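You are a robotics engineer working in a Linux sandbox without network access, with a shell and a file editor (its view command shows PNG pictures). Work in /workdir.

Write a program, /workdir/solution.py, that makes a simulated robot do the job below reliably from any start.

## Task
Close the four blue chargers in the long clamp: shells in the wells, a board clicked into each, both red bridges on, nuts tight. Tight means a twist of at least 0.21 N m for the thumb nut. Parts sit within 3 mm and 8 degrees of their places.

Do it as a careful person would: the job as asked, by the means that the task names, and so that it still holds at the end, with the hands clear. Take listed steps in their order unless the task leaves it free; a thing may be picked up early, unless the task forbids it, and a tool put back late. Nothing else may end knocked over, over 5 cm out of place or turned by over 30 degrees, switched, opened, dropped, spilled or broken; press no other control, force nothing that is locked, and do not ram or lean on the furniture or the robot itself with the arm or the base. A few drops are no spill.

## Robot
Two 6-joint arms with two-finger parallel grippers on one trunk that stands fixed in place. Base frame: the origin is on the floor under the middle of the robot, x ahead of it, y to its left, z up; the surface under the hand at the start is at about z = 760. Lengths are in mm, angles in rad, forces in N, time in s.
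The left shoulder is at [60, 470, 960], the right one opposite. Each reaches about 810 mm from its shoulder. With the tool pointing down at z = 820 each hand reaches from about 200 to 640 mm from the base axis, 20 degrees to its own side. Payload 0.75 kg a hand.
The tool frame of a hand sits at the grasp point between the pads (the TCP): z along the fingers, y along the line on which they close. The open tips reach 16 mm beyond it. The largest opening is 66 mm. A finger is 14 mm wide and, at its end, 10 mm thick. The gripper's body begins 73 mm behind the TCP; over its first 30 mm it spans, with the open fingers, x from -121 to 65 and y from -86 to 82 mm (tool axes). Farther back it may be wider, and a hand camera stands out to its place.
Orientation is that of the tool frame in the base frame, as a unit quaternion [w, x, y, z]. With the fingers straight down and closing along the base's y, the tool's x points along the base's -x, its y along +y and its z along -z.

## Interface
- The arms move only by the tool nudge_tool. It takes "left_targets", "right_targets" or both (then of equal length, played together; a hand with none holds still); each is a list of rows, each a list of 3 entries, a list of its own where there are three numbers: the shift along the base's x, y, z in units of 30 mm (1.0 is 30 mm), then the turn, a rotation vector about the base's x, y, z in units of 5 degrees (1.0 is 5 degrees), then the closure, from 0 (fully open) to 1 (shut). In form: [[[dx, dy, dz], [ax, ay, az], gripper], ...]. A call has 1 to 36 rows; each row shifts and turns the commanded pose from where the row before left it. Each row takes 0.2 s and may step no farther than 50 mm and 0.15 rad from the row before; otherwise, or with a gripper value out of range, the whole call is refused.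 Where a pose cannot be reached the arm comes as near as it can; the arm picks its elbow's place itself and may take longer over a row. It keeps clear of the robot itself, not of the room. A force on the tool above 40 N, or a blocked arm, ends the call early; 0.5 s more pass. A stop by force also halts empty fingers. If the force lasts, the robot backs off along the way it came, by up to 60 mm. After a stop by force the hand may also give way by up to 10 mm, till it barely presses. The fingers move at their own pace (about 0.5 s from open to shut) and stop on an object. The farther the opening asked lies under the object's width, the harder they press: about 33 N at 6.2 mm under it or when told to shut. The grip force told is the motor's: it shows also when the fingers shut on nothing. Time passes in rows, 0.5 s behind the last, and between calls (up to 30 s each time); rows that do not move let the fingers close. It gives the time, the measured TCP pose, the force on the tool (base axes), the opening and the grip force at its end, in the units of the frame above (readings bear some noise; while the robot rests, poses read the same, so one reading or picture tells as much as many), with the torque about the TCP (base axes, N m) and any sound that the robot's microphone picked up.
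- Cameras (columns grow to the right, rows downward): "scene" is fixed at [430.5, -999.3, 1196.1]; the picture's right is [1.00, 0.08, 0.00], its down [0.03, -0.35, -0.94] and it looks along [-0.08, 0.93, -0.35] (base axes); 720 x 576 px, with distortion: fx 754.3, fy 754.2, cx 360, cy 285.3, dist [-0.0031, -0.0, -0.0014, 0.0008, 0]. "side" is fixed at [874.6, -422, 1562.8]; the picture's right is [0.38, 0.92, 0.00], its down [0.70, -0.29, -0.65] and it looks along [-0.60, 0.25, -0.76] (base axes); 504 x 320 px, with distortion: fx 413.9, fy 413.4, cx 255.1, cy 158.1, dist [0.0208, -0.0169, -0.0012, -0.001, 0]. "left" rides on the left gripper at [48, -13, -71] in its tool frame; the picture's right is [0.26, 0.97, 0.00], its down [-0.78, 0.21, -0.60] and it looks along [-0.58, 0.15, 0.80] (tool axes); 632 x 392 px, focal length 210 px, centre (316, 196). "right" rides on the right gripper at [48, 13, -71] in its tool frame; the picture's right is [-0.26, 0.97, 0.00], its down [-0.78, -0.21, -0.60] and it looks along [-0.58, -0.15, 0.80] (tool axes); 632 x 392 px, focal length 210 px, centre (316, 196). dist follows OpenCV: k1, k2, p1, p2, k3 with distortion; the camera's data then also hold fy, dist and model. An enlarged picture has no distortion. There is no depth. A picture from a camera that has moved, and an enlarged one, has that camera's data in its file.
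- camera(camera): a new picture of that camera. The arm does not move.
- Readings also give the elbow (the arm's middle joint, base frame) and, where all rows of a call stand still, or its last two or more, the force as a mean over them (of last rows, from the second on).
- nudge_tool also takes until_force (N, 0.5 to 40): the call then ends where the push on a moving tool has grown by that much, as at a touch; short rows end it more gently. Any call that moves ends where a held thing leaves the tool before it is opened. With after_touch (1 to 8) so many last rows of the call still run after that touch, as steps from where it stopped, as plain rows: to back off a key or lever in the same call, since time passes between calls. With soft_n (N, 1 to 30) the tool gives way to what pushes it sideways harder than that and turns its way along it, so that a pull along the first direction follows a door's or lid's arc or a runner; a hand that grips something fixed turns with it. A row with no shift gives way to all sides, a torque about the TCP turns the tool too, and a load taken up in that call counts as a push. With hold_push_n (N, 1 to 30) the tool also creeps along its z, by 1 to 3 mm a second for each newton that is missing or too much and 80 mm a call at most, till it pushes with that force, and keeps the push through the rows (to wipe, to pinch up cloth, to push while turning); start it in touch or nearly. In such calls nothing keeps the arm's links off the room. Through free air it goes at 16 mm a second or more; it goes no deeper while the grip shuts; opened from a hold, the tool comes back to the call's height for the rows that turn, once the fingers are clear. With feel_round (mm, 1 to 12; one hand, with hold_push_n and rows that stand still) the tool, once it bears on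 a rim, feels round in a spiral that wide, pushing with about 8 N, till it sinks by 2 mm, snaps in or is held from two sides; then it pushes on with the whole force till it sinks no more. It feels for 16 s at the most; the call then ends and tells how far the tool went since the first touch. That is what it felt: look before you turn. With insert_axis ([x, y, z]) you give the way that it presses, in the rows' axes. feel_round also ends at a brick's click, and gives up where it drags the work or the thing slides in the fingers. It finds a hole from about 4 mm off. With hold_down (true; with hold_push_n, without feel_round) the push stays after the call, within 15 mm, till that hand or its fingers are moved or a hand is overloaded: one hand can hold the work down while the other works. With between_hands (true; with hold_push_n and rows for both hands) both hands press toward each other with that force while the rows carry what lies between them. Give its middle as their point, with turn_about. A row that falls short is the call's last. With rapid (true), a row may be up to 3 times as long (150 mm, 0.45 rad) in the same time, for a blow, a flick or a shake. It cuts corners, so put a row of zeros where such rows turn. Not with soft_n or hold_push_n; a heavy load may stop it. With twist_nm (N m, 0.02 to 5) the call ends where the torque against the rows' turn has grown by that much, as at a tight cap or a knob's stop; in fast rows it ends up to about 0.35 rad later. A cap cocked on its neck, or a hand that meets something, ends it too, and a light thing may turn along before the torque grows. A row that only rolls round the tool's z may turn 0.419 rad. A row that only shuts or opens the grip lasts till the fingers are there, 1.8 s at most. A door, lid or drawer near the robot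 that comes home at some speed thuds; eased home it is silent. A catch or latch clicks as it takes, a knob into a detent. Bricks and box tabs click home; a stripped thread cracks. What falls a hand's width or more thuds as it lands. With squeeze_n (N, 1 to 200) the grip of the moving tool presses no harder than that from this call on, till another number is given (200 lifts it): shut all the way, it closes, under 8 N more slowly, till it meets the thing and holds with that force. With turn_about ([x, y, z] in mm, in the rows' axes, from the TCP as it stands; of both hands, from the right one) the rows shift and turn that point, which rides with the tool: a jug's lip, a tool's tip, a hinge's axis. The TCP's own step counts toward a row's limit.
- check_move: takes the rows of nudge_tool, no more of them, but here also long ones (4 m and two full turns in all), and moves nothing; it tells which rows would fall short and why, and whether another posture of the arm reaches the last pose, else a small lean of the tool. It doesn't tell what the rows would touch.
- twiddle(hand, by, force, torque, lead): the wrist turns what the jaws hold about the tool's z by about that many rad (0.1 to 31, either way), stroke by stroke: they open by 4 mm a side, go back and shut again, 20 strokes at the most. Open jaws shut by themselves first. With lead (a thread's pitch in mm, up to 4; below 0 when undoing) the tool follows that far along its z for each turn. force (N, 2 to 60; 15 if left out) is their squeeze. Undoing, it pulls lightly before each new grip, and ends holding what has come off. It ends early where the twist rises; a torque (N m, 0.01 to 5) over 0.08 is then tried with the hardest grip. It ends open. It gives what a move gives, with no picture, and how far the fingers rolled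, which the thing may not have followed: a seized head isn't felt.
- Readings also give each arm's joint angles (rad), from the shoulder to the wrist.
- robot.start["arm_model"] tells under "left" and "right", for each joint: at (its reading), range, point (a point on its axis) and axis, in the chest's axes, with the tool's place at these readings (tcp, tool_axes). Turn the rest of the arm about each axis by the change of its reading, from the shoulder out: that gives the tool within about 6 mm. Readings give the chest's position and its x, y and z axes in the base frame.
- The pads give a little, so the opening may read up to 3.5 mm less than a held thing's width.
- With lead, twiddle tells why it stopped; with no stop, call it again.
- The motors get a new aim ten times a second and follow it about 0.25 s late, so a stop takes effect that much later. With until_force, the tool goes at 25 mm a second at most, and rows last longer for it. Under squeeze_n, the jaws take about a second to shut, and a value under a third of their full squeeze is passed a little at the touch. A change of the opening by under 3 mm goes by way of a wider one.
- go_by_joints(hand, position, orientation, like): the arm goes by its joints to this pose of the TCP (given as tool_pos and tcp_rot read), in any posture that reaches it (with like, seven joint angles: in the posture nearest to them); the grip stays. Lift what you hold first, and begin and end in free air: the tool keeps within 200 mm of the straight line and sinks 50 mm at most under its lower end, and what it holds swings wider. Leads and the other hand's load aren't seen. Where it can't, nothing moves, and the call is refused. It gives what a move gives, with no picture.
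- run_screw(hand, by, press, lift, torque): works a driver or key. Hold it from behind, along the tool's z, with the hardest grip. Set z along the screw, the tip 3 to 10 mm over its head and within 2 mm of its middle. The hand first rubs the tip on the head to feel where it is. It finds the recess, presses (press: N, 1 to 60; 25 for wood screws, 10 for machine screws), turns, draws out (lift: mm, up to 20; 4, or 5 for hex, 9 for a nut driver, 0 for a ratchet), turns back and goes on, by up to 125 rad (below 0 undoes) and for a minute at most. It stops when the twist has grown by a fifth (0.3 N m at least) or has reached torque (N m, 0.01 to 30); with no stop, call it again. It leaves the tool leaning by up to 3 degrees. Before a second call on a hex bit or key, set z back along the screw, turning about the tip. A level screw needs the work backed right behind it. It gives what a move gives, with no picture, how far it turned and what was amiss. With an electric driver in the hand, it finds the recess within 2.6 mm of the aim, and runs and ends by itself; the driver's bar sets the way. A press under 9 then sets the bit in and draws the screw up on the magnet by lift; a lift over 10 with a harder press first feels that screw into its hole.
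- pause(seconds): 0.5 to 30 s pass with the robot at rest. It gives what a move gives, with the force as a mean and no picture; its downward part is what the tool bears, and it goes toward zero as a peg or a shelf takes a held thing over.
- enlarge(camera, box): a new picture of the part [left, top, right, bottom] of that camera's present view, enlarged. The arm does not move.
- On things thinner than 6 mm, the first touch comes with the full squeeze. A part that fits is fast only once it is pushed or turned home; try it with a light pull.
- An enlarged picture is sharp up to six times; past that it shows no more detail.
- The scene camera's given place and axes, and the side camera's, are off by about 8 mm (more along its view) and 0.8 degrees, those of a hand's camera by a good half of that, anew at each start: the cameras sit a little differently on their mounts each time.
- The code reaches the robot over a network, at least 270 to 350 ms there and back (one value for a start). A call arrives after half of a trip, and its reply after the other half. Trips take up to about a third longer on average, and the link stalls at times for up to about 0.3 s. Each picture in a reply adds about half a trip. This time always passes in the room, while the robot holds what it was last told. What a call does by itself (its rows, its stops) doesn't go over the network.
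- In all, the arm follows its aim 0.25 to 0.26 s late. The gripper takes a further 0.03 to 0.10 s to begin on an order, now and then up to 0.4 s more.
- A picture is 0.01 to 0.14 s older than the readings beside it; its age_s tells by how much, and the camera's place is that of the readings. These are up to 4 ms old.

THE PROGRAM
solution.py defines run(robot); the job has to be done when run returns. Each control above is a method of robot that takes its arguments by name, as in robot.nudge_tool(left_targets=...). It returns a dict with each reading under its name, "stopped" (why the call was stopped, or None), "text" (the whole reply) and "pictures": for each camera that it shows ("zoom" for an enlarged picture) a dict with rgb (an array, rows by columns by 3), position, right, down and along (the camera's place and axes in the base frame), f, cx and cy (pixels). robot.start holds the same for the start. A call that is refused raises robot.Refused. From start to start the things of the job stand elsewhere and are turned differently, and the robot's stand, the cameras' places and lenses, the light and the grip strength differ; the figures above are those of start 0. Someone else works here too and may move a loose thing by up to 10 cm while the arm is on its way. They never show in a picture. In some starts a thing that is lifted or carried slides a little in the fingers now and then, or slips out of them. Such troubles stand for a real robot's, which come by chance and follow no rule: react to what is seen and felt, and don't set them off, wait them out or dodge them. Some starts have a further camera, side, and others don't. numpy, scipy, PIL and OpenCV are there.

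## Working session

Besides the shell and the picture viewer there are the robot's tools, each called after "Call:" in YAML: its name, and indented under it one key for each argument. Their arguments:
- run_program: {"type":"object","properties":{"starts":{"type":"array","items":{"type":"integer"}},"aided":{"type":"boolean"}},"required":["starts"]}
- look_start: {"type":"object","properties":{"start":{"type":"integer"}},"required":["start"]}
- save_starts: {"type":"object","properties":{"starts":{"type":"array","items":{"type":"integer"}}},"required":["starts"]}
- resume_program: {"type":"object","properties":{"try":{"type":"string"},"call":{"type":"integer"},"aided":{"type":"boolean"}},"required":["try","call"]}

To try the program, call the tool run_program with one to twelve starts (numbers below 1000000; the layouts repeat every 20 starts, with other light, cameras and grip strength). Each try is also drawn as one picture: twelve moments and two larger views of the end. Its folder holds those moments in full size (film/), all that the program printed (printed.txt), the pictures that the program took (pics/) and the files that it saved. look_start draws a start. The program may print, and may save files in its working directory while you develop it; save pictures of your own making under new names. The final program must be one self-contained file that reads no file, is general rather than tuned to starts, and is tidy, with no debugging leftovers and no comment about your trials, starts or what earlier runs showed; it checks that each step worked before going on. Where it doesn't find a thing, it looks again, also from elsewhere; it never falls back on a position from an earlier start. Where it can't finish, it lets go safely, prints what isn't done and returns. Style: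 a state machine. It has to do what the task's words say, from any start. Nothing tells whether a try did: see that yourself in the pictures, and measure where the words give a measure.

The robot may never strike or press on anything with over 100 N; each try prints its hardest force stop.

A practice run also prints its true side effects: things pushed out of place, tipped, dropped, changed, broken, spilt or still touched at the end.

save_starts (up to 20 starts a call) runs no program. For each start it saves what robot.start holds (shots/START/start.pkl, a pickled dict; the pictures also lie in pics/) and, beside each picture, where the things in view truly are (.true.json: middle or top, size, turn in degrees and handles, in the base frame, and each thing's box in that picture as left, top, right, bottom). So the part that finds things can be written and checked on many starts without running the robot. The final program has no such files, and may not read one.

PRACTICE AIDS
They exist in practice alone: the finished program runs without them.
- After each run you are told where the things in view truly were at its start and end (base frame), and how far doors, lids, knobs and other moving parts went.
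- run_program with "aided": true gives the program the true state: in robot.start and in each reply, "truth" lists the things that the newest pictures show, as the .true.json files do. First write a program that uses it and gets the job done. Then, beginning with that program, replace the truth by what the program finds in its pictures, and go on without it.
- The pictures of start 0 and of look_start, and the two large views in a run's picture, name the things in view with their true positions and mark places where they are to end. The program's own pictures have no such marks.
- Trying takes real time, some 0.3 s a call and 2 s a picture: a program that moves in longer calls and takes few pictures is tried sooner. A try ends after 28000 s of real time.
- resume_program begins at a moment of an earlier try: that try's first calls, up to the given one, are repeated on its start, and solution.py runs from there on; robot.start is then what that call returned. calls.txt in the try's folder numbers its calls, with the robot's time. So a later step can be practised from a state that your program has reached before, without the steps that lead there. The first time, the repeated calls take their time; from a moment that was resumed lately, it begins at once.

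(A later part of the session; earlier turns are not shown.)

```bash
cd /workdir; cat src/00*.py src/10_geometry.py src/20_arm.py
```

```text
from collections import namedtuple

import cv2
import numpy as np
from scipy.spatial.transform import Rotation

# ------------------------------------------------------------------ geometry
# Lengths are in mm and turns in degrees; a pose is a 4 x 4 matrix.

norm = np.linalg.norm


def turn(x=0.0, y=0.0, z=0.0):
    """The pose that turns by a rotation vector."""
    pose = np.eye(4)
    pose[:3, :3] = cv2.Rodrigues(np.radians([x, y, z]))[0]
    return pose


def shift(x=0.0, y=0.0, z=0.0):
    pose = np.eye(4)
    pose[:3, 3] = x, y, z
    return pose


def frame(place, axes):
    pose = shift(*place)
    left, _, right = np.linalg.svd(axes)
    pose[:3, :3] = left @ right
    return pose


def invert(pose):
    return np.linalg.inv(pose)


def carry(pose, points):
    return np.asarray(points, float) @ pose[:3, :3].T + pose[:3, 3]


def rotation_of(pose):
    return Rotation.from_matrix(pose[:3, :3]).as_rotvec(degrees=True)


def as_vector(pose):
    return np.r_[pose[:3, 3], rotation_of(pose)]


def as_pose(vector):
    return shift(*vector[:3]) @ turn(*vector[3:])


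def gap(start, goal):
    """Shift and turn, in base axes, that lead from one pose to another."""
    return np.r_[goal[:3, 3] - start[:3, 3], rotation_of(goal @ invert(start))]


def advance(pose, step):
    return frame(pose[:3, 3] + step[:3], (turn(*step[3:]) @ pose)[:3, :3])


def heading(pose):
    return np.degrees(np.arctan2(pose[1, 0] - pose[0, 1], pose[0, 0] + pose[1, 1]))


def lean_of(pose):
    return np.degrees(np.arccos(np.clip(pose[2, 2], -1, 1)))


def wrap(angle, period=360.0):
    return (angle + period / 2) % period - period / 2


def lattice(*axes):
    return np.stack(np.meshgrid(*axes, indexing="ij"), -1).reshape(-1, len(axes))


def span(half, step):
    count = int(half / step)
    return np.arange(-count, count + 1) * step


# ------------------------------------------------------------------ the arms

DOWN = turn(y=180)          # fingers down, closing along y
FULL_OPENING = 66.0
TIP_X, TIP_Z = 3.3, 16.0    # middle of the fingertips in the tool frame
STILL = [0.0, 0.0, 0.0]


class Trouble(Exception):
    """A step did not work; the message says what was seen or felt."""


class Arm:
    """Kinematics of one arm, and moves that close the loop on its readings."""

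    def __init__(self, link, name):
        self.link, self.name = link, name
        self.side = 1 if name == "right" else -1
        model = link.robot.start["arm_model"][name]
        shoulder, elbow, wrist = (np.array(model["point"][i]) for i in (1, 3, 5))
        self.shoulder = shoulder + link.robot.start["chest position"]
        self.upper, self.fore = norm(elbow - shoulder), norm(wrist - elbow)
        self.hand = norm(model["tcp"] - wrist)
        self.crook = np.arctan2(60, 300)
        self.limits = np.delete(model["range"], 2, axis=0)
        self.offsets = np.zeros(6)      # true joint angles less their readings
        self.closure = 0.0
        self.slack = np.zeros(6)        # how much of each joint's dead band is taken up

    def read(self, what):
        return self.link.latest[f"{self.name}_{what}"]

    @property
    def told(self):
        w, x, y, z = self.read("tcp_rot")
        return frame(self.read("tool_pos"), Rotation.from_quat([x, y, z, w]).as_matrix())

    @property
    def joints(self):
        return self.joints_at(self.told) + self.offsets

    @property
    def pose(self):
        return self.pose_at(self.joints)

    @property
    def opening(self):
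        return self.read("width")

    @property
    def force(self):
        return np.array(self.link.latest.get(f"{self.name}_mean force", self.read("contact_force")))

    def wrist(self, pose):
        return pose[:3, 3] - pose[:3, 2] * self.hand

    def stretch(self, pose):
        """What is left of the arm's length at this pose."""
        return self.upper + self.fore - norm(self.wrist(pose) - self.shoulder)

    def pose_at(self, joints):
        q = np.degrees(joints * [self.side, 1, 1, self.side, 1, self.side])
        crook = np.degrees(self.crook)
        return (shift(*self.shoulder) @ turn(z=q[0]) @ turn(y=q[1] + crook) @ shift(z=self.upper)
                @ turn(y=q[2] - crook) @ shift(z=self.fore) @ turn(z=q[3]) @ turn(y=q[4])
                @ turn(z=q[5]) @ shift(z=self.hand))

    def joints_at(self, pose):
        out = self.wrist(pose) - self.shoulder
        cosine = (out @ out - self.upper ** 2 - self.fore ** 2) / (2 * self.upper * self.fore)
        bend = np.arccos(np.clip(cosine, -1, 1))
        rise = (np.arctan2(norm(out[:2]), out[2])
                - np.arctan2(self.fore * np.sin(bend), self.upper + self.fore * np.cos(bend)))
        yaw = np.arctan2(out[1], out[0])
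        hand = (turn(z=np.degrees(yaw)) @ turn(y=np.degrees(rise + bend))).T @ pose
        return np.array([self.side * yaw, rise - self.crook, bend + self.crook,
                         self.side * np.arctan2(hand[1, 2], hand[0, 2]), np.arccos(hand[2, 2]),
                         self.side * np.arctan2(hand[2, 1], -hand[2, 0])])

    def reaches(self, pose, spare=8.0):
        if self.stretch(pose) < spare:
            return False
        joints = self.joints_at(pose)
        return bool(np.all(joints > self.limits[:, 0] + 0.1) and np.all(joints < self.limits[:, 1] - 0.1))

    def dead_band(self, pose):
        """How far, in rad, each joint's command must lead before the joint moves; the shoulder's grows with its load."""
        out = norm((self.wrist(pose) - self.shoulder)[:2])
        return np.array([3.0, 4 + 0.03 * out, 7.0, 2.5, 3.0, 3.5]) / 1000

    def play(self, path, rest=0, idle=(), **options):
        """Runs through a path of joint angles, with each joint's command leading by its dead band."""
        start = self.joints
        last, lead, commanded, rows = start, self.slack, self.pose_at(start - self.offsets + self.slack), []
        band = self.dead_band(commanded)
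        for joints in path:
            band = self.dead_band(self.pose_at(joints))
            way = np.clip((joints - last) / 0.004, -1, 1)
            last, lead = joints, lead + abs(way) * (np.sign(way) * band - lead)
            lead[list(idle)] = 0
            aim = self.pose_at(joints - self.offsets + lead)
            step, commanded = gap(commanded, aim), aim
            parts = int(max(norm(step[:3]) / 48, norm(step[3:]) / 8.2)) + 1
            rows += [[(step[:3] / parts / 30).tolist(), (step[3:] / parts / 5).tolist(), self.closure]] * parts
        rows += [[STILL, STILL, self.closure]] * rest
        for first in range(0, len(rows), 36):
            reply = self.link.call("nudge_tool", **{f"{self.name}_targets": rows[first:first + 36]}, **options)
            if reply["stopped"]:
                self.slack = np.zeros(6)
                return reply
        self.slack = np.clip(lead + last - self.joints, -band, band)
        return reply

    def slide(self, goal, pace=8.0, rest=0, **options):
        """A short straight move."""
        start = self.pose
        step = gap(start, goal)
        count = int(max(norm(step[:3]) / pace, norm(step[3:]) / 4)) + 1
        return self.play([self.joints_at(advance(start, step * (i + 1) / count)) for i in range(count)], rest, **options)

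    def trim(self, goal, point, rest=0):
        """One small move of a point that rides with the tool; the stiff big joints rest where they can."""
        joints, here = self.joints, self.pose @ point
        miss = gap(here, goal)
        slopes = np.transpose([gap(here, self.pose_at(joints + 0.001 * unit) @ point) for unit in np.eye(6)])
        weights, used = 1 / np.array([0.3, 0.3, 1.5, 0.6, 0.6, 0.5]), np.ones(6, bool)
        change = np.linalg.solve(slopes, miss)
        for joint in (1, 2):
            if abs(change[joint]) < 4:
                used[joint], change = False, np.zeros(6)
                change[used] = np.linalg.lstsq(slopes[:, used] * weights[:, None], miss * weights, rcond=None)[0]
        if self.play([joints + change / 1000], rest)["stopped"]:
            raise Trouble(f"the {self.name} arm was stopped in a short move")

    def settle(self, goal, point=np.eye(4), sideways=0.6, upward=2.0, tries=8):
        """Corrects the place of a point that rides with the tool until it reads as the goal."""
        for _ in range(tries):
            miss = gap(self.pose @ point, goal)
            if norm(miss[:2]) < sideways and abs(miss[2]) < upward and norm(miss[3:]) < 0.7 + sideways:
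                return True
            if norm(miss[:3]) < 8:
                self.trim(goal, point)
            elif self.slide(goal @ invert(point))["stopped"]:
                raise Trouble(f"the {self.name} arm was stopped in a short move")
        return False

    def attitude(self, pose):
        """Wrist place, lean and spin of a pose, with the spin counted as the last joint can follow."""
        upright = pose @ DOWN
        axis = np.cross([0, 0, 1], upright[:3, 2])
        lean = axis / max(norm(axis), 1e-9) * lean_of(upright)
        out = self.wrist(pose) - self.shoulder
        bearing = np.degrees(np.arctan2(out[1], out[0]))
        return np.r_[self.wrist(pose), lean, bearing + wrap(heading(turn(*-lean) @ upright) - bearing)]

    def sweep(self, *goals, pace=35.0):
        """A long move through free air, by way of the given poses."""
        path, last = [], self.attitude(self.pose)
        for goal in goals:
            change = self.attitude(goal) - last
            count = int(1.3 * max(norm(change[:3]) / pace, norm(change[3:]) / 7.5)) + 1
            for t in np.arange(1, count + 1) / count:
                at = last + change * (t + t * t * (3 - 2 * t)) / 2
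                pose = shift(*at[:3]) @ turn(*at[3:6]) @ turn(z=at[6]) @ DOWN @ shift(z=self.hand)
                path.append(self.joints_at(pose))
            last = last + change
        reply = self.play(path, rest=1)
        if reply["stopped"]:
            raise Trouble(f"the {self.name} arm was stopped on its way: {reply['stopped']}")

    def set_opening(self, opening, **options):
        self.closure = float(np.clip(1 - opening / FULL_OPENING, 0, 1))
        return self.play([], rest=3, **options)


class Link:
    """The robot's calls, and its newest readings."""

    def __init__(self, robot):
        self.robot, self.latest = robot, robot.start

    def call(self, control, **arguments):
        reply = getattr(self.robot, control)(**arguments)
        if "right_tool_pos" in reply:
            self.latest = reply
        return reply

cat: 'src/00*.py': No such file or directory
```

```bash
cd /workdir; cat src/30_pictures.py src/40_shapes.py
```

```text
# ------------------------------------------------------------------ pictures and outlines
# An outline is an array with one row for each sample of an edge: its point, its tangent,
# the colour weights that rise toward the inside (on the tangent's left, seen from the
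# camera), and 1 where the edge may as well fall.

RED, GREEN, BLUE, GREY = np.eye(3)[0], np.eye(3)[1], np.eye(3)[2], np.ones(3) / 3


def outline(points, tangents, colour, either=False):
    count = len(points)
    return np.c_[points, tangents, np.tile(colour, (count, 1)), np.full(count, float(either))]


def line(start, end, count, colour, either=False):
    start, way = np.array(start, float), np.subtract(end, start)
    along = (np.arange(count)[:, None] + 1.0) / (count + 1)
    return outline(start + way * along, np.tile(way / norm(way), (count, 1)), colour, either)


def rectangle(half, z, spacing, colour, either=False):
    corners = [np.array([sx * half[0], sy * half[1], z]) for sx, sy in ((-1, -1), (1, -1), (1, 1), (-1, 1))]
    return np.vstack([line(a, b, max(int(norm(b - a) / spacing), 2), colour, either)
                      for a, b in zip(corners, corners[1:] + corners[:1])])


def stadium(half, z, spacing, colour, either=False):
    """An oblong along y with round ends; with equal halves, a circle."""
    radius, straight = half[0], half[1] - half[0]
    count = int(np.pi * radius / spacing) + 1
    angle = (np.arange(count) + 0.5) / count * np.pi
    cos, sin = np.cos(angle), np.sin(angle)
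    end = outline(np.c_[radius * cos, straight + radius * sin, z + 0 * cos], np.c_[-sin, cos, 0 * cos], colour, either)
    if straight > 0:
        side = line((radius, -straight, z), (radius, straight, z), int(2 * straight / spacing), colour, either)
        end = np.vstack([side, end])
    return np.vstack([end, placed(turn(z=180), end)])


def flanks(half, low, high, eye, count, colour, either=False):
    """The two upright lines that bound a prism of stadium section, as seen from the eye."""
    rim = stadium(half, 0, 0.25, colour)[:, :2]
    ahead = -eye[:2] / norm(eye[:2])
    bearing = ((rim - eye[:2]) @ [-ahead[1], ahead[0]]) / np.maximum((rim - eye[:2]) @ ahead, 1e-3)
    left, right = rim[bearing.argmax()], rim[bearing.argmin()]
    return np.vstack([line((*left, high), (*left, low), count, colour, either),
                      line((*right, low), (*right, high), count, colour, either)])


def placed(pose, edges):
    return np.c_[carry(pose, edges[:, :3]), edges[:, 3:6] @ pose[:3, :3].T, edges[:, 6:]]


Block = namedtuple("Block", "pose half")


def block(pose, half, low, high):
    return Block(pose @ shift(z=(low + high) / 2), np.array([*half, (high - low) / 2]))


def in_sight(points, eye, blocks):
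    """Which points no block hides from the eye."""
    clear = np.ones(len(points), bool)
    for pose, half in blocks:
        back = invert(pose)
        start, way = carry(back, points), carry(back, eye) - carry(back, points) + 1e-9
        crossings = np.stack([(-half - start) / way, (half - start) / way])
        enter, leave = crossings.min(0).max(1), crossings.max(0).min(1)
        clear &= (enter > leave) | (leave < 0) | (enter > 1)
    return clear


def sample(image, pixels):
    pixels = np.asarray(pixels, np.float32)
    flat = pixels.reshape(len(pixels), -1, 2)
    values = cv2.remap(image, flat, None, cv2.INTER_LINEAR, borderMode=cv2.BORDER_REPLICATE)
    return values.reshape(pixels.shape[:-1] + image.shape[2:])


Fit = namedtuple("Fit", "pose support count information")


class Shot:
    """One picture, with the pose of its camera and the part of it that the fingers leave free."""

    def __init__(self, picture):
        axes = np.transpose([picture["right"], picture["down"], picture["along"]])
        self.pose = frame(picture["position"], axes)
        self.focal, self.centre = picture["f"], np.array([picture["cx"], picture["cy"]]) - 0.5
        self.rgb = picture["rgb"].astype(np.float32)
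        self.free = np.zeros(self.rgb.shape[:2], np.float32)
        self.free[3:-3, 3:-3] = 1

    @property
    def eye(self):
        return self.pose[:3, 3]

    def project(self, points):
        ahead = carry(invert(self.pose), points)
        depth = ahead[..., 2:]
        return np.where(depth > 5, ahead[..., :2] / np.maximum(depth, 5) * self.focal + self.centre, -1e4)

    def sees(self, points):
        return sample(self.free, self.project(points)) > 0.9

    def cover(self, corners, margin=3):
        """Marks the convex body with these corners as hiding what lies behind it."""
        hull = cv2.convexHull(self.project(corners).round().astype(np.int32))
        cv2.fillConvexPoly(self.free, hull, 0)
        cv2.polylines(self.free, [hull], True, 0, int(2 * margin * self.focal / 210) + 1)

    def traces(self, edges):
        """Pixels of the samples, and the unit steps across them toward the inside."""
        pixels = self.project(edges[:, :3])
        along = self.project(edges[:, :3] + 0.05 * edges[:, 3:6]) - pixels
        along /= norm(along, axis=1, keepdims=True) + 1e-12
        return pixels, along @ [[0, -1], [1, 0]]

    def rise(self, edges, pixels, across, width):
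        """How steeply each edge's colour rises at these pixels, given as (edge, candidate, 2)."""
        step = across[:, None] * width
        change = sample(self.rgb, pixels + step) - sample(self.rgb, pixels - step)
        rise = (change * edges[:, None, 6:9]).sum(2)
        return np.where(edges[:, 9:] > 0, abs(rise), rise)

    def measure(self, edges, reach):
        """Where the picture's edges lie within reach of the samples, and how far each is trusted."""
        pixels, across = self.traces(edges)
        offsets = span(reach + 1, 0.5)
        probes = pixels[:, None] + offsets[:, None] * across[:, None]
        sideways = (across @ [[0, 1], [-1, 0]])[:, None]
        rise = sum(self.rise(edges, probes + k * sideways, across, 0.75) for k in (-1, 0, 1)) / 3
        before, here, after = rise[:, :-2], rise[:, 1:-1], rise[:, 2:]
        merit = np.where((here >= before) & (here > after), here * np.exp(-0.5 * (offsets[1:-1] / reach) ** 2), -1)
        best = np.arange(len(edges)), merit.argmax(1)
        bend = np.minimum(before[best] - 2 * here[best] + after[best], -1e-6)
        offset = offsets[1:-1][best[1]] + 0.25 * np.clip((before[best] - after[best]) / bend, -1, 1)
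        trust = np.where(merit[best] > 3, np.minimum(here[best] / 15, 1), 0)
        return pixels + offset[:, None] * across, across, trust

    def visible(self, model, pose, blocks):
        edges = placed(pose, model(carry(invert(pose), self.eye)))
        return edges[self.sees(edges[:, :3]) & in_sight(edges[:, :3], self.eye, blocks)]

    def search(self, model, pose, moves, blocks=(), width=1.5):
        """Of the poses move @ pose, the one whose outline lies best on the picture's edges."""
        edges = self.visible(model, pose, blocks)
        if len(edges) < 8:
            return pose
        edges = edges[::len(edges) // 100 + 1]
        pixels = self.project((edges[:, :3] @ moves[:, :3, :3].reshape(-1, 3).T).reshape(len(edges), -1, 3)
                              + moves[:, :3, 3])
        rise = self.rise(edges, pixels, self.traces(edges)[1], width) * sample(self.free, pixels)
        return moves[np.clip(rise, -10, 30).sum(0).argmax()] @ pose

    def fit(self, model, pose, pivot, spread, blocks=(), reaches=(4, 3, 2), expected=None):
        """Fits a pose to the edges, as a shift and turn of the expected one in the pivot's frame."""
        expected = pose if expected is None else expected
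        prior = np.linalg.inv(spread if np.ndim(spread) == 2 else np.diag(np.square(spread, dtype=float)))
        support, edges, information = 0.0, [], np.zeros((6, 6))
        for reach in reaches:
            edges = self.visible(model, pose, blocks)
            if len(edges) < 6:
                return Fit(pose, 0.0, 0, prior)
            found, across, trust = self.measure(edges, reach)
            points = carry(invert(pose), edges[:, :3])
            for _ in range(4):
                ahead = carry(invert(self.pose) @ pose, points)
                miss = ((self.project(carry(pose, points)) - found) * across).sum(1)
                slope = np.c_[across, -(across * ahead[:, :2]).sum(1) / ahead[:, 2]] * self.focal / ahead[:, 2:]
                slope = slope @ (invert(self.pose) @ pivot)[:3, :3]
                slope = np.c_[slope, np.radians(np.cross(carry(invert(pivot) @ pose, points), slope))]
                weight = trust / (1 + (miss / (0.25 * reach)) ** 2)
                information = slope.T @ (slope * weight[:, None])
                strayed = as_vector(invert(pivot) @ pose @ invert(expected) @ pivot)
                step = np.linalg.solve(information + prior, slope.T @ (weight * miss) + prior @ strayed)
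                pose = pivot @ as_pose(-step) @ invert(pivot) @ pose
            support = float(np.mean(trust * (abs(miss) < 1.0)))
        return Fit(pose, support, len(edges), information + prior)


def moves_about(pivot, *axes):
    """All combinations of these shifts along x, y, z and turns about them, in the pivot's frame."""
    steps = lattice(*axes)
    moves = np.tile(np.eye(4), (len(steps), 1, 1))
    moves[:, :3, 3] = steps[:, :3]
    moves[:, :3, :3] = Rotation.from_rotvec(steps[:, 3:], degrees=True).as_matrix()
    return pivot @ moves @ invert(pivot)


# ------------------------------------------------------------------ shapes
# Each thing has its origin in the middle of its top face and its length along y.
# A model gives the outline that is seen from an eye in the thing's own frame.

TABLE = 760.0
CLAMP_HALF, CLAMP_HEIGHT = (30.1, 135.0), 35.5
WELL_HALF, WELLS = (12.45, 21.05), (-101.0, -29.0, 29.0, 101.0)
POST_HALF, POSTS = 4.5, (-65.0, 65.0)
POST_HEIGHT, STUD_HEIGHT, STUD_RADIUS = 40.0, 55.0, 4.0
TRAY_HALF, TRAY_HEIGHT = (52.7, 125.2), 29.0
POCKETS, POCKET_ROW = (-90.0, -30.0, 30.0, 90.0), {"shell": 27.0, "board": -27.0}
SHELL_HALF, MOUTH_HALF = (10.0, 18.7), (8.3, 17.4)
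CAP_HALF = (7.95, 18.2)
BRIDGE_HALF, BRIDGE_HEIGHT = (11.0, 54.0), 15.0
NUT_RADIUS, NUT_HEIGHT = 14.0, 16.0


def finger_model(opening):
    """The fingers' edges as a hand's own camera sees them, in the tool frame."""
    tip, heel, front = np.array([4.9, 0.08, 14.79]), np.array([-1.36, 0.08, 14.79]), np.array([8.0, 2.19, 15.76])
    edges = np.vstack([line(front, front + [6.18, 12.99, -30], 20, GREEN), line(heel, tip, 4, GREEN),
                       line(heel + [-16.38, 4.59, -45], heel, 20, GREEN)])
    edges[:, 1] += opening / 2
    edges = np.vstack([edges, edges * [1, -1, 1, -1, 1, -1, 1, 1, 1, 1]])
    return lambda eye: edges


def finger_bodies(opening):
    body = np.array([[8, 0, 16], [8, 2.2, 16], [-1.4, 0, 15], [-1.4, 2.2, 15], [14, 15, -14], [24, 5, -42],
                     [24, 36, -42], [-34, 7, -75], [-34, 45, -75]]) + [0, opening / 2, 0]
    return body, body * [1, -1, 1]


CLAMP_TOP = rectangle(CLAMP_HALF, 0, 5, RED)
WELL = stadium(WELL_HALF, 0, 3.5, -RED)
TRAY_TOP = rectangle(TRAY_HALF, 0, 5, RED)
MOUTH = stadium(MOUTH_HALF, 0, 3, -BLUE)
CAP = stadium(CAP_HALF, 0, 3, BLUE)


def clamp_model(eye):
    return np.vstack([CLAMP_TOP] + [placed(shift(y=y), WELL) for y in WELLS])


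def tray_model(eye):
    return np.vstack([TRAY_TOP] + [placed(shift(27, y, 33), MOUTH) for y in POCKETS] + [placed(shift(-27, y, 21.8), CAP) for y in POCKETS])
```

```bash
cd /workdir; cat src/50_hand.py src/60_survey.py; cat dev/common.py dev/harness.py
```

```text
# ------------------------------------------------------------------ a hand and its camera


class Hand(Arm):
    """An arm with the camera that rides on it."""

    def __init__(self, link, name):
        super().__init__(link, name)
        self.told_mount = invert(self.told) @ Shot(link.robot.start["pictures"][name]).pose
        self.mount = self.told_mount

    def develop(self, picture):
        shot = Shot(picture)
        shot.hand, shot.joints = self, self.joints_at(shot.pose @ invert(self.told_mount))
        self.situate(shot)
        for body in finger_bodies(self.opening):
            shot.cover(carry(shot.tool, body))
        return shot

    def situate(self, shot):
        shot.tool = self.pose_at(shot.joints + self.offsets)
        shot.pose = shot.tool @ self.mount

    def find_mount(self, pictures):
        """How the camera truly sits on the hand, from the fingers in these pictures."""
        shot = Shot(pictures[0])
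        shot.rgb = np.mean([60 * np.log(p["rgb"] + np.float32(10)) for p in pictures], axis=0)
        shot.pose = self.told_mount
        model = finger_model(self.opening)
        moves = moves_about(shot.pose, span(10, 1), span(10, 1), span(20, 2), [0], [0], [0])
        tool = shot.search(model, np.eye(4), moves)
        fit = shot.fit(model, tool, shot.pose, [3, 3, 6, 0.25, 0.25, 0.25], expected=np.eye(4))
        return fit._replace(pose=invert(fit.pose) @ self.told_mount)


class Atlas:
    """A Kalman filter over both arms' joint offsets, their cameras' mounts and the two fixtures' places."""

    SLOTS = {"right": np.arange(12), "left": np.arange(12, 24), "clamp": np.arange(24, 27), "tray": np.arange(27, 30)}
    HEIGHTS = {"clamp": CLAMP_HEIGHT, "tray": TRAY_HEIGHT}
    OFFSET_SPREAD = [1.0, 1.0, 1.0, 2.5, 2.5, 2.5]
    FIT_SPREAD = [0.3, 0.3, 0.4, 0.1, 0.15, 0.05]
    DRIFT = 0.1     # degrees of offset that a radian of joint travel may bring

    def __init__(self, hands):
        self.hands, self.known, self.seen_at = hands, set(), {}
        self.state = np.zeros(30)
        self.spread = np.diag(np.square((self.OFFSET_SPREAD + [3, 3, 6, 0.25, 0.25, 0.25]) * 2 + [100, 100, 30] * 2))

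    def pose(self, fixture, state=None):
        x, y, yaw = (self.state if state is None else state)[self.SLOTS[fixture]]
        return shift(x, y, TABLE + self.HEIGHTS[fixture]) @ turn(z=yaw)

    def reset(self, slots, values, covariance):
        self.state[slots] = values
        self.spread[slots], self.spread[:, slots] = 0, 0
        self.spread[np.ix_(slots, slots)] = covariance
        self.publish()

    def set_mount(self, hand, fit):
        self.reset(self.SLOTS[hand.name][6:], as_vector(invert(hand.told_mount) @ fit.pose), invert(fit.information))

    def set_place(self, fixture, pose):
        self.reset(self.SLOTS[fixture], [*pose[:2, 3], heading(pose)], np.diag(np.square([60, 60, 20])))
        self.known.add(fixture)

    def publish(self):
        for hand in self.hands:
            own = self.state[self.SLOTS[hand.name]]
            hand.offsets, hand.mount = np.radians(own[:6]), hand.told_mount @ as_pose(own[6:])

    def linearise(self, shot, fixture, pose, state):
        """How far from the given pose the fixture should appear in the shot, and the slopes of that."""
        hand, slots = shot.hand, self.SLOTS[shot.hand.name]

        def apparent(values):
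            camera = hand.pose_at(shot.joints + np.radians(values[slots[:6]])) @ hand.told_mount
            camera = camera @ as_pose(values[slots[6:]])
            return as_vector(invert(pose) @ shot.pose @ invert(camera) @ self.pose(fixture, values))

        here, slopes = apparent(state), np.zeros((6, 30))
        for slot in (*slots, *self.SLOTS[fixture]):
            slopes[:, slot] = (apparent(state + 0.01 * np.eye(30)[slot]) - here) / 0.01
        return here, slopes

    def doubt(self, shot, fixture):
        """The covariance of where the fixture will appear in the shot."""
        slots = self.SLOTS[shot.hand.name][:6]
        travel = abs(shot.joints - self.seen_at.get(shot.hand.name, shot.joints)).sum()
        self.spread[slots, slots] += self.DRIFT ** 2 * travel
        self.seen_at[shot.hand.name] = shot.joints
        slopes = self.linearise(shot, fixture, self.pose(fixture), self.state)[1]
        return slopes @ self.spread @ slopes.T + np.diag(np.square(self.FIT_SPREAD))

    def learn(self, shot, fixture, fit):
        """Takes in a fit of the fixture, unless it is too far from what was expected."""
        noise = 4 * invert(fit.information) + np.diag(np.square(self.FIT_SPREAD))
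        state = self.state
        for _ in range(3):
            here, slopes = self.linearise(shot, fixture, fit.pose, state)
            surprise = slopes @ (state - self.state) - here
            weights = invert(slopes @ self.spread @ slopes.T + noise)
            gain = self.spread @ slopes.T @ weights
            state = self.state + gain @ surprise
        self.last = surprise @ weights @ surprise, surprise
        if surprise @ weights @ surprise > 60:
            return False
        self.state, self.spread = state, self.spread - gain @ slopes @ self.spread
        self.publish()
        shot.hand.situate(shot)
        return True


# ------------------------------------------------------------------ finding things from afar

CELL = 2.0
PLAN_X, PLAN_Y = np.arange(150, 720, CELL), np.arange(-640, 480, CELL)


def plan_view(shot, height):
    """The picture laid on a level plane, and where that plane is seen steeply enough."""
    points = lattice(PLAN_X, PLAN_Y, [TABLE + height]).reshape(len(PLAN_X), len(PLAN_Y), 3)
    pixels = shot.project(points)
    steep = norm(points[..., :2] - shot.eye[:2], axis=2) < 1.5 * (shot.eye[2] - TABLE - height)
    return sample(shot.rgb, pixels) + 1, (sample(shot.free, pixels) > 0.9) & steep


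def stencil(half, margin, yaw):
    """Masks of a turned rectangle and of the margin round it."""
    steps = span(norm(half) + margin, CELL)
    local = carry(turn(z=-yaw), lattice(steps, steps, [0]))[:, :2].reshape(len(steps), len(steps), 2)
    beyond = (abs(local) - half).max(2)
    inside, around = beyond < 0, (beyond > 2) & (beyond < margin)
    return (inside / inside.sum()).astype(np.float32), (around / around.sum()).astype(np.float32)


def matches(evidence, half, height, yaws, count, margin=14):
    """The poses at which a rectangle best covers the evidence (1 for it, -1 against, 0 unseen)."""
    evidence = evidence.astype(np.float32)
    scores = []
    for yaw in yaws:
        inside, around = stencil(half, margin, yaw)
        scores.append(cv2.filter2D(evidence, -1, inside - around, borderType=cv2.BORDER_CONSTANT) / 2)
    best, found = np.max(scores, axis=0), []
    for _ in range(count):
        i, j = np.unravel_index(best.argmax(), best.shape)
        yaw = yaws[np.argmax([score[i, j] for score in scores])]
        found.append((float(best[i, j]), shift(PLAN_X[i], PLAN_Y[j], TABLE + height) @ turn(z=yaw)))
        cv2.circle(best, (int(j), int(i)), int(max(half[0], 20) / CELL), -1, -1)
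    return found


def paleness(rgb):
    red, green, blue = np.moveaxis(rgb, -1, 0)
    return np.clip(np.minimum((red / green - 0.78) / 0.1, (1.4 - red / green) / 0.1), -1, 1)


def blueness(rgb):
    red, green, blue = np.moveaxis(rgb, -1, 0)
    return np.clip((blue / green - 1.25) / 0.15, -1, 1)


def redness(rgb):
    red, green, blue = np.moveaxis(rgb, -1, 0)
    return np.clip((red / np.maximum(green, blue) - 1.35) / 0.25, -1, 1)


def locate(A,s,name,model=None,blocks=()):
    m0,half,height={'clamp':(clamp_model,CLAMP_HALF,CLAMP_HEIGHT),'tray':(tray_model,TRAY_HALF,TRAY_HEIGHT)}[name]
    model=model or m0
    if name in A.known:
        S=A.doubt(s,name); pose=A.pose(name)
        if len(s.visible(model,pose,blocks))<60: return
        if np.sqrt(S[0,0]+S[1,1])<8:
            p=s.search(model,pose,moves_about(pose,span(6,1),span(6,1),[0],[0],[0],[0]),blocks)
            f=s.fit(model,p,pose,4*S,blocks,reaches=(5,3,2),expected=pose)
            if f.support>.5: return f,A.learn(s,name,f),'l'
            return
    rgb,seen=plan_view(s,height); ev=paleness(rgb)
    if name=='tray': ev=np.maximum(ev,blueness(rgb))
    best=None
    for sc,pose in matches(ev*seen,half,height,np.arange(-30,31,6),2):
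        if sc<.35: continue
        pose=s.search(model,pose,moves_about(pose,span(8,2.6),span(24,3),span(20,10),[0],[0],span(3,3)),width=2.5)
        f=s.fit(model,pose,pose,[20,20,15,3,3,5],reaches=(10,7,5,3,2))
        if f.support>.8 and f.count>120 and (best is None or f.support*f.count>best.support*best.count): best=f
    if best:
        if name not in A.known: A.set_place(name,best.pose)
        return best,A.learn(s,name,best),'g'
class X:
    def __init__(s,robot):
        s.link=Link(robot); s.L,s.R=Hand(s.link,'left'),Hand(s.link,'right'); s.A=Atlas([s.L,s.R]); s.robot=robot
        s.full={'shell':[1]*4,'board':[1]*4}; s.wells=[0]*4; s.held=None
    def pic(s,h): return s.link.call('camera',camera=h.name)['pictures'][h.name]
    def tray(s,eye):
        return np.vstack([TRAY_TOP]+[placed(shift(27,y,33),MOUTH) for y,f in zip(POCKETS,s.full['shell']) if f]+[placed(shift(-27,y,21.8),CAP) for y,f in zip(POCKETS,s.full['board']) if f])
    def clamp(s,eye):
        return np.vstack([CLAMP_TOP]+[placed(shift(y=y),WELL) for y,f in zip(WELLS,s.wells) if not f])
    def digest(s,h,p):
        shot=h.develop(p); out=[]; blocks=[]
        if s.held is not None: blocks.append(block(shot.tool@s.held,(11,20),-58,1))
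        if 'clamp' in s.A.known:
            blocks+=[block(s.A.pose('clamp')@shift(y=y),(5.5,5.5),0,55) for y in POSTS]+[block(s.A.pose('clamp')@shift(y=y),(11,20),0,32) for y,f in zip(WELLS,s.wells) if f]
        for name,m in(('clamp',s.clamp),('tray',s.tray)):
            o=locate(s.A,shot,name,m,blocks)
            if o: out.append(f"{name[0]}{o[2]} {o[0].support:.2f}/{o[0].count} m{s.A.last[0]:.0f} {s.A.last[1]}")
        print(p.get('file'),*out); return shot
    def look(s,h): return s.digest(h,s.pic(h))
    def survey(s):
        L,R=s.L,s.R
        for h,poses in((L,[((300,300,1080),0,-15)]),(R,[((380,-260,1100),8,15),((490,-260,1060),8,15),((450,-200,1000),0,-60)])):
            ps=[s.robot.start['pictures'][h.name]]
            for p,pitch,yaw in poses:
                h.sweep(shift(*p)@turn(y=pitch)@turn(z=yaw)@DOWN); ps.append(s.pic(h))
            s.A.set_mount(h,h.find_mount(ps))
            for p in ps: s.digest(h,p)
        print(s.A.state.reshape(-1,6))
    def zoom(s,cam,point,mm=60):
        p=s.robot.start['pictures'][cam]; sh=Shot(p); u=sh.project(np.array([point]))[0]; r=mm*sh.focal/norm(sh.eye-point); H,W=sh.free.shape
        return s.link.call('enlarge',camera=cam,box=[int(max(u[0]-r,0)),int(max(u[1]-r*.8,0)),int(min(u[0]+r,W)),int(min(u[1]+r*.8,H))])
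    def state(s): return dict(x=s.A.state,P=s.A.spread,known=s.A.known,full=s.full,wells=s.wells,held=s.held,cl=(s.L.closure,s.R.closure),tm=(s.L.told_mount,s.R.told_mount))
    def show(s,h,tag,ref=None):
        r=s.link.latest; P=h.pose if ref is None else invert(ref)@h.pose
        print(tag,P[:3,3] if ref is None else as_vector(P),'F',h.force,'w',h.opening,r['stopped'] or '',[l for l in r['text'].split('\n') if 'sound' in l or 'hear' in l or 'click' in l] or '')
def grip_pose(top,depth,tilt=0,yaw=-90):
    """tool pose with fingertips' middle depth mm under the top"""
    return top@shift(z=-depth)@turn(x=tilt)@turn(z=yaw)@DOWN@shift(-TIP_X,0,-TIP_Z)
def lower(x,h,goal,point,limit=8,step=3,tag='',dead=0,log=True,n=30):
    """closed-loop descent of a riding point to goal; stops on force"""
    base=None; out=[]
    for i in range(n):
        miss=gap(h.pose@point,goal)
        if miss[2]>-.5: break
        d=norm(miss[:2]); keep=min(dead/max(d,1e-6),1)
        h.trim(shift(-miss[0]*keep,-miss[1]*keep,max(-miss[2]-step,0))@goal,point)
        e=-gap(h.pose@point,goal); F=h.force; t=x.link.latest['text']
        out.append(f'({e[0]:.1f} {e[1]:.1f} z{e[2]:.1f} t{norm(e[3:]):.1f} F{F[0]:.0f},{F[1]:.0f},{F[2]:.1f}{" SOUND" if "sound" in t or "click" in t else ""})')
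        if F[2]>3+limit: break
    if log: print(tag,*out)
def raise_(x,h,dz,step=6):
    g=h.pose; out=[]
    for i in range(12):
        miss=gap(h.pose,shift(z=dz)@g)
        if miss[2]<1.5: break
        h.trim(shift(z=-max(miss[2]-step,0)+dz)@g,np.eye(4)); e=gap(g,h.pose); F=h.force
        out.append(f'({e[0]:.1f} {e[1]:.1f} z{e[2]:.1f} t{norm(e[3:]):.1f} F{F[2]:.1f})')
    print('raise',*out)
def pick(x,h,kind,i,tilt=0):
    A=x.A; height,depth,edges,w={'shell':(33,16,MOUTH,34),'board':(21.8,9,CAP,30)}[kind]
    top=lambda:A.pose('tray')@shift(POCKET_ROW[kind],POCKETS[i],height)
    h.sweep(shift(z=70)@grip_pose(top(),depth,tilt)); h.set_opening(w)
    h.settle(shift(z=depth+15)@grip_pose(top(),depth,tilt),sideways=2,upward=4); s=x.look(h)
    f=s.fit(lambda e:edges,top(),top(),[2,2,.3,.5,.5,3]); print(kind,f.support,as_vector(invert(top())@f.pose))
    g=grip_pose(top()@shift(*as_vector(invert(top())@f.pose)[:2])@turn(z=as_vector(invert(top())@f.pose)[5]),depth,tilt)
    tip=shift(TIP_X,0,TIP_Z)
    lower(x,h,shift(z=1)@g@tip,tip,step=7,tag='reach'); print(h.settle(g@tip,tip,.5,1.5))
    h.set_opening(0); x.show(h,'shut',g); x.held=invert(h.pose)@f.pose; x.full[kind][i]=0
    raise_(x,h,25); h.slide(shift(z=60)@h.pose,pace=20)
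    s=x.look(h); f=s.fit(lambda e:edges,s.tool@x.held,s.tool@x.held,[1,2,1,2,.5,.5]); print('held',f.support,as_vector(invert(s.tool@x.held)@f.pose))


# ---- development harness
import pickle as _pickle, time as _time, os as _os
np.set_printoptions(precision=2, suppress=True, linewidth=200)
_OFF = globals().get('_OFF', 0)
class _End(BaseException): pass
class _Spy:
    """Logs every call; with REPLAY=(run folder, calls) first answers from that run's log."""
    def __init__(s, robot, replay):
        s._r = robot; s.Refused = robot.Refused; s.log = []; s.n = 0; s.old = []; s.start = robot.start
        if replay:
            s.dir = '/workdir/runs/' + replay[0]; s.old = _pickle.load(open(s.dir + '/log.pkl', 'rb'))[:replay[1] + 1]
            s.start = s._fill(s.old[0][2])
        s.log.append(('start', {}, s._strip(s.start)))
    def _fill(s, r):
        return {**r, 'pictures': {c: {**p, 'rgb': cv2.imread(s.dir + '/' + p['file'])[:, :, ::-1]} for c, p in r['pictures'].items()}}
    def _strip(s, r):
        out = {k: v for k, v in r.items() if k != 'pictures'}; out['pictures'] = {}
        for c, p in r.get('pictures', {}).items():
            s.n += 1; f = f'p{s.n:03d}.png'
            if not _OFF: cv2.imwrite(f, np.ascontiguousarray(p['rgb'][:, :, ::-1]))
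            out['pictures'][c] = {**{k: v for k, v in p.items() if k != 'rgb'}, 'file': f}
            p['file'] = f
        return out
    @property
    def live(s): return len(s.log) >= len(s.old)
    def __getattr__(s, name):
        def f(**k):
            if not s.live:
                was, k, r = s.old[len(s.log)]; assert was == name, (len(s.log), was, name); r = s._fill(r)
            elif _OFF: raise _End
            else: r = getattr(s._r, name)(**k)
            s.log.append((name, k, s._strip(r))); return r
        return f
_print = print
def print(*a, **k):
    if SPY.live or _OFF: _print(f'[{len(SPY.log) - 1}]', *a, **k)
_run = globals().get('run')
def run(robot):
    global SPY
    SPY = spy = _Spy(robot, globals().get('REPLAY')); t0 = _time.time()
    try: (globals().get('main') or _run)(spy)
    except _End: pass
    finally:
        if not _OFF: _pickle.dump(spy.log, open('log.pkl', 'wb'))
        _print('real time', round(_time.time() - t0), 'calls', len(spy.log) - 1, 'pics', spy.n)
```

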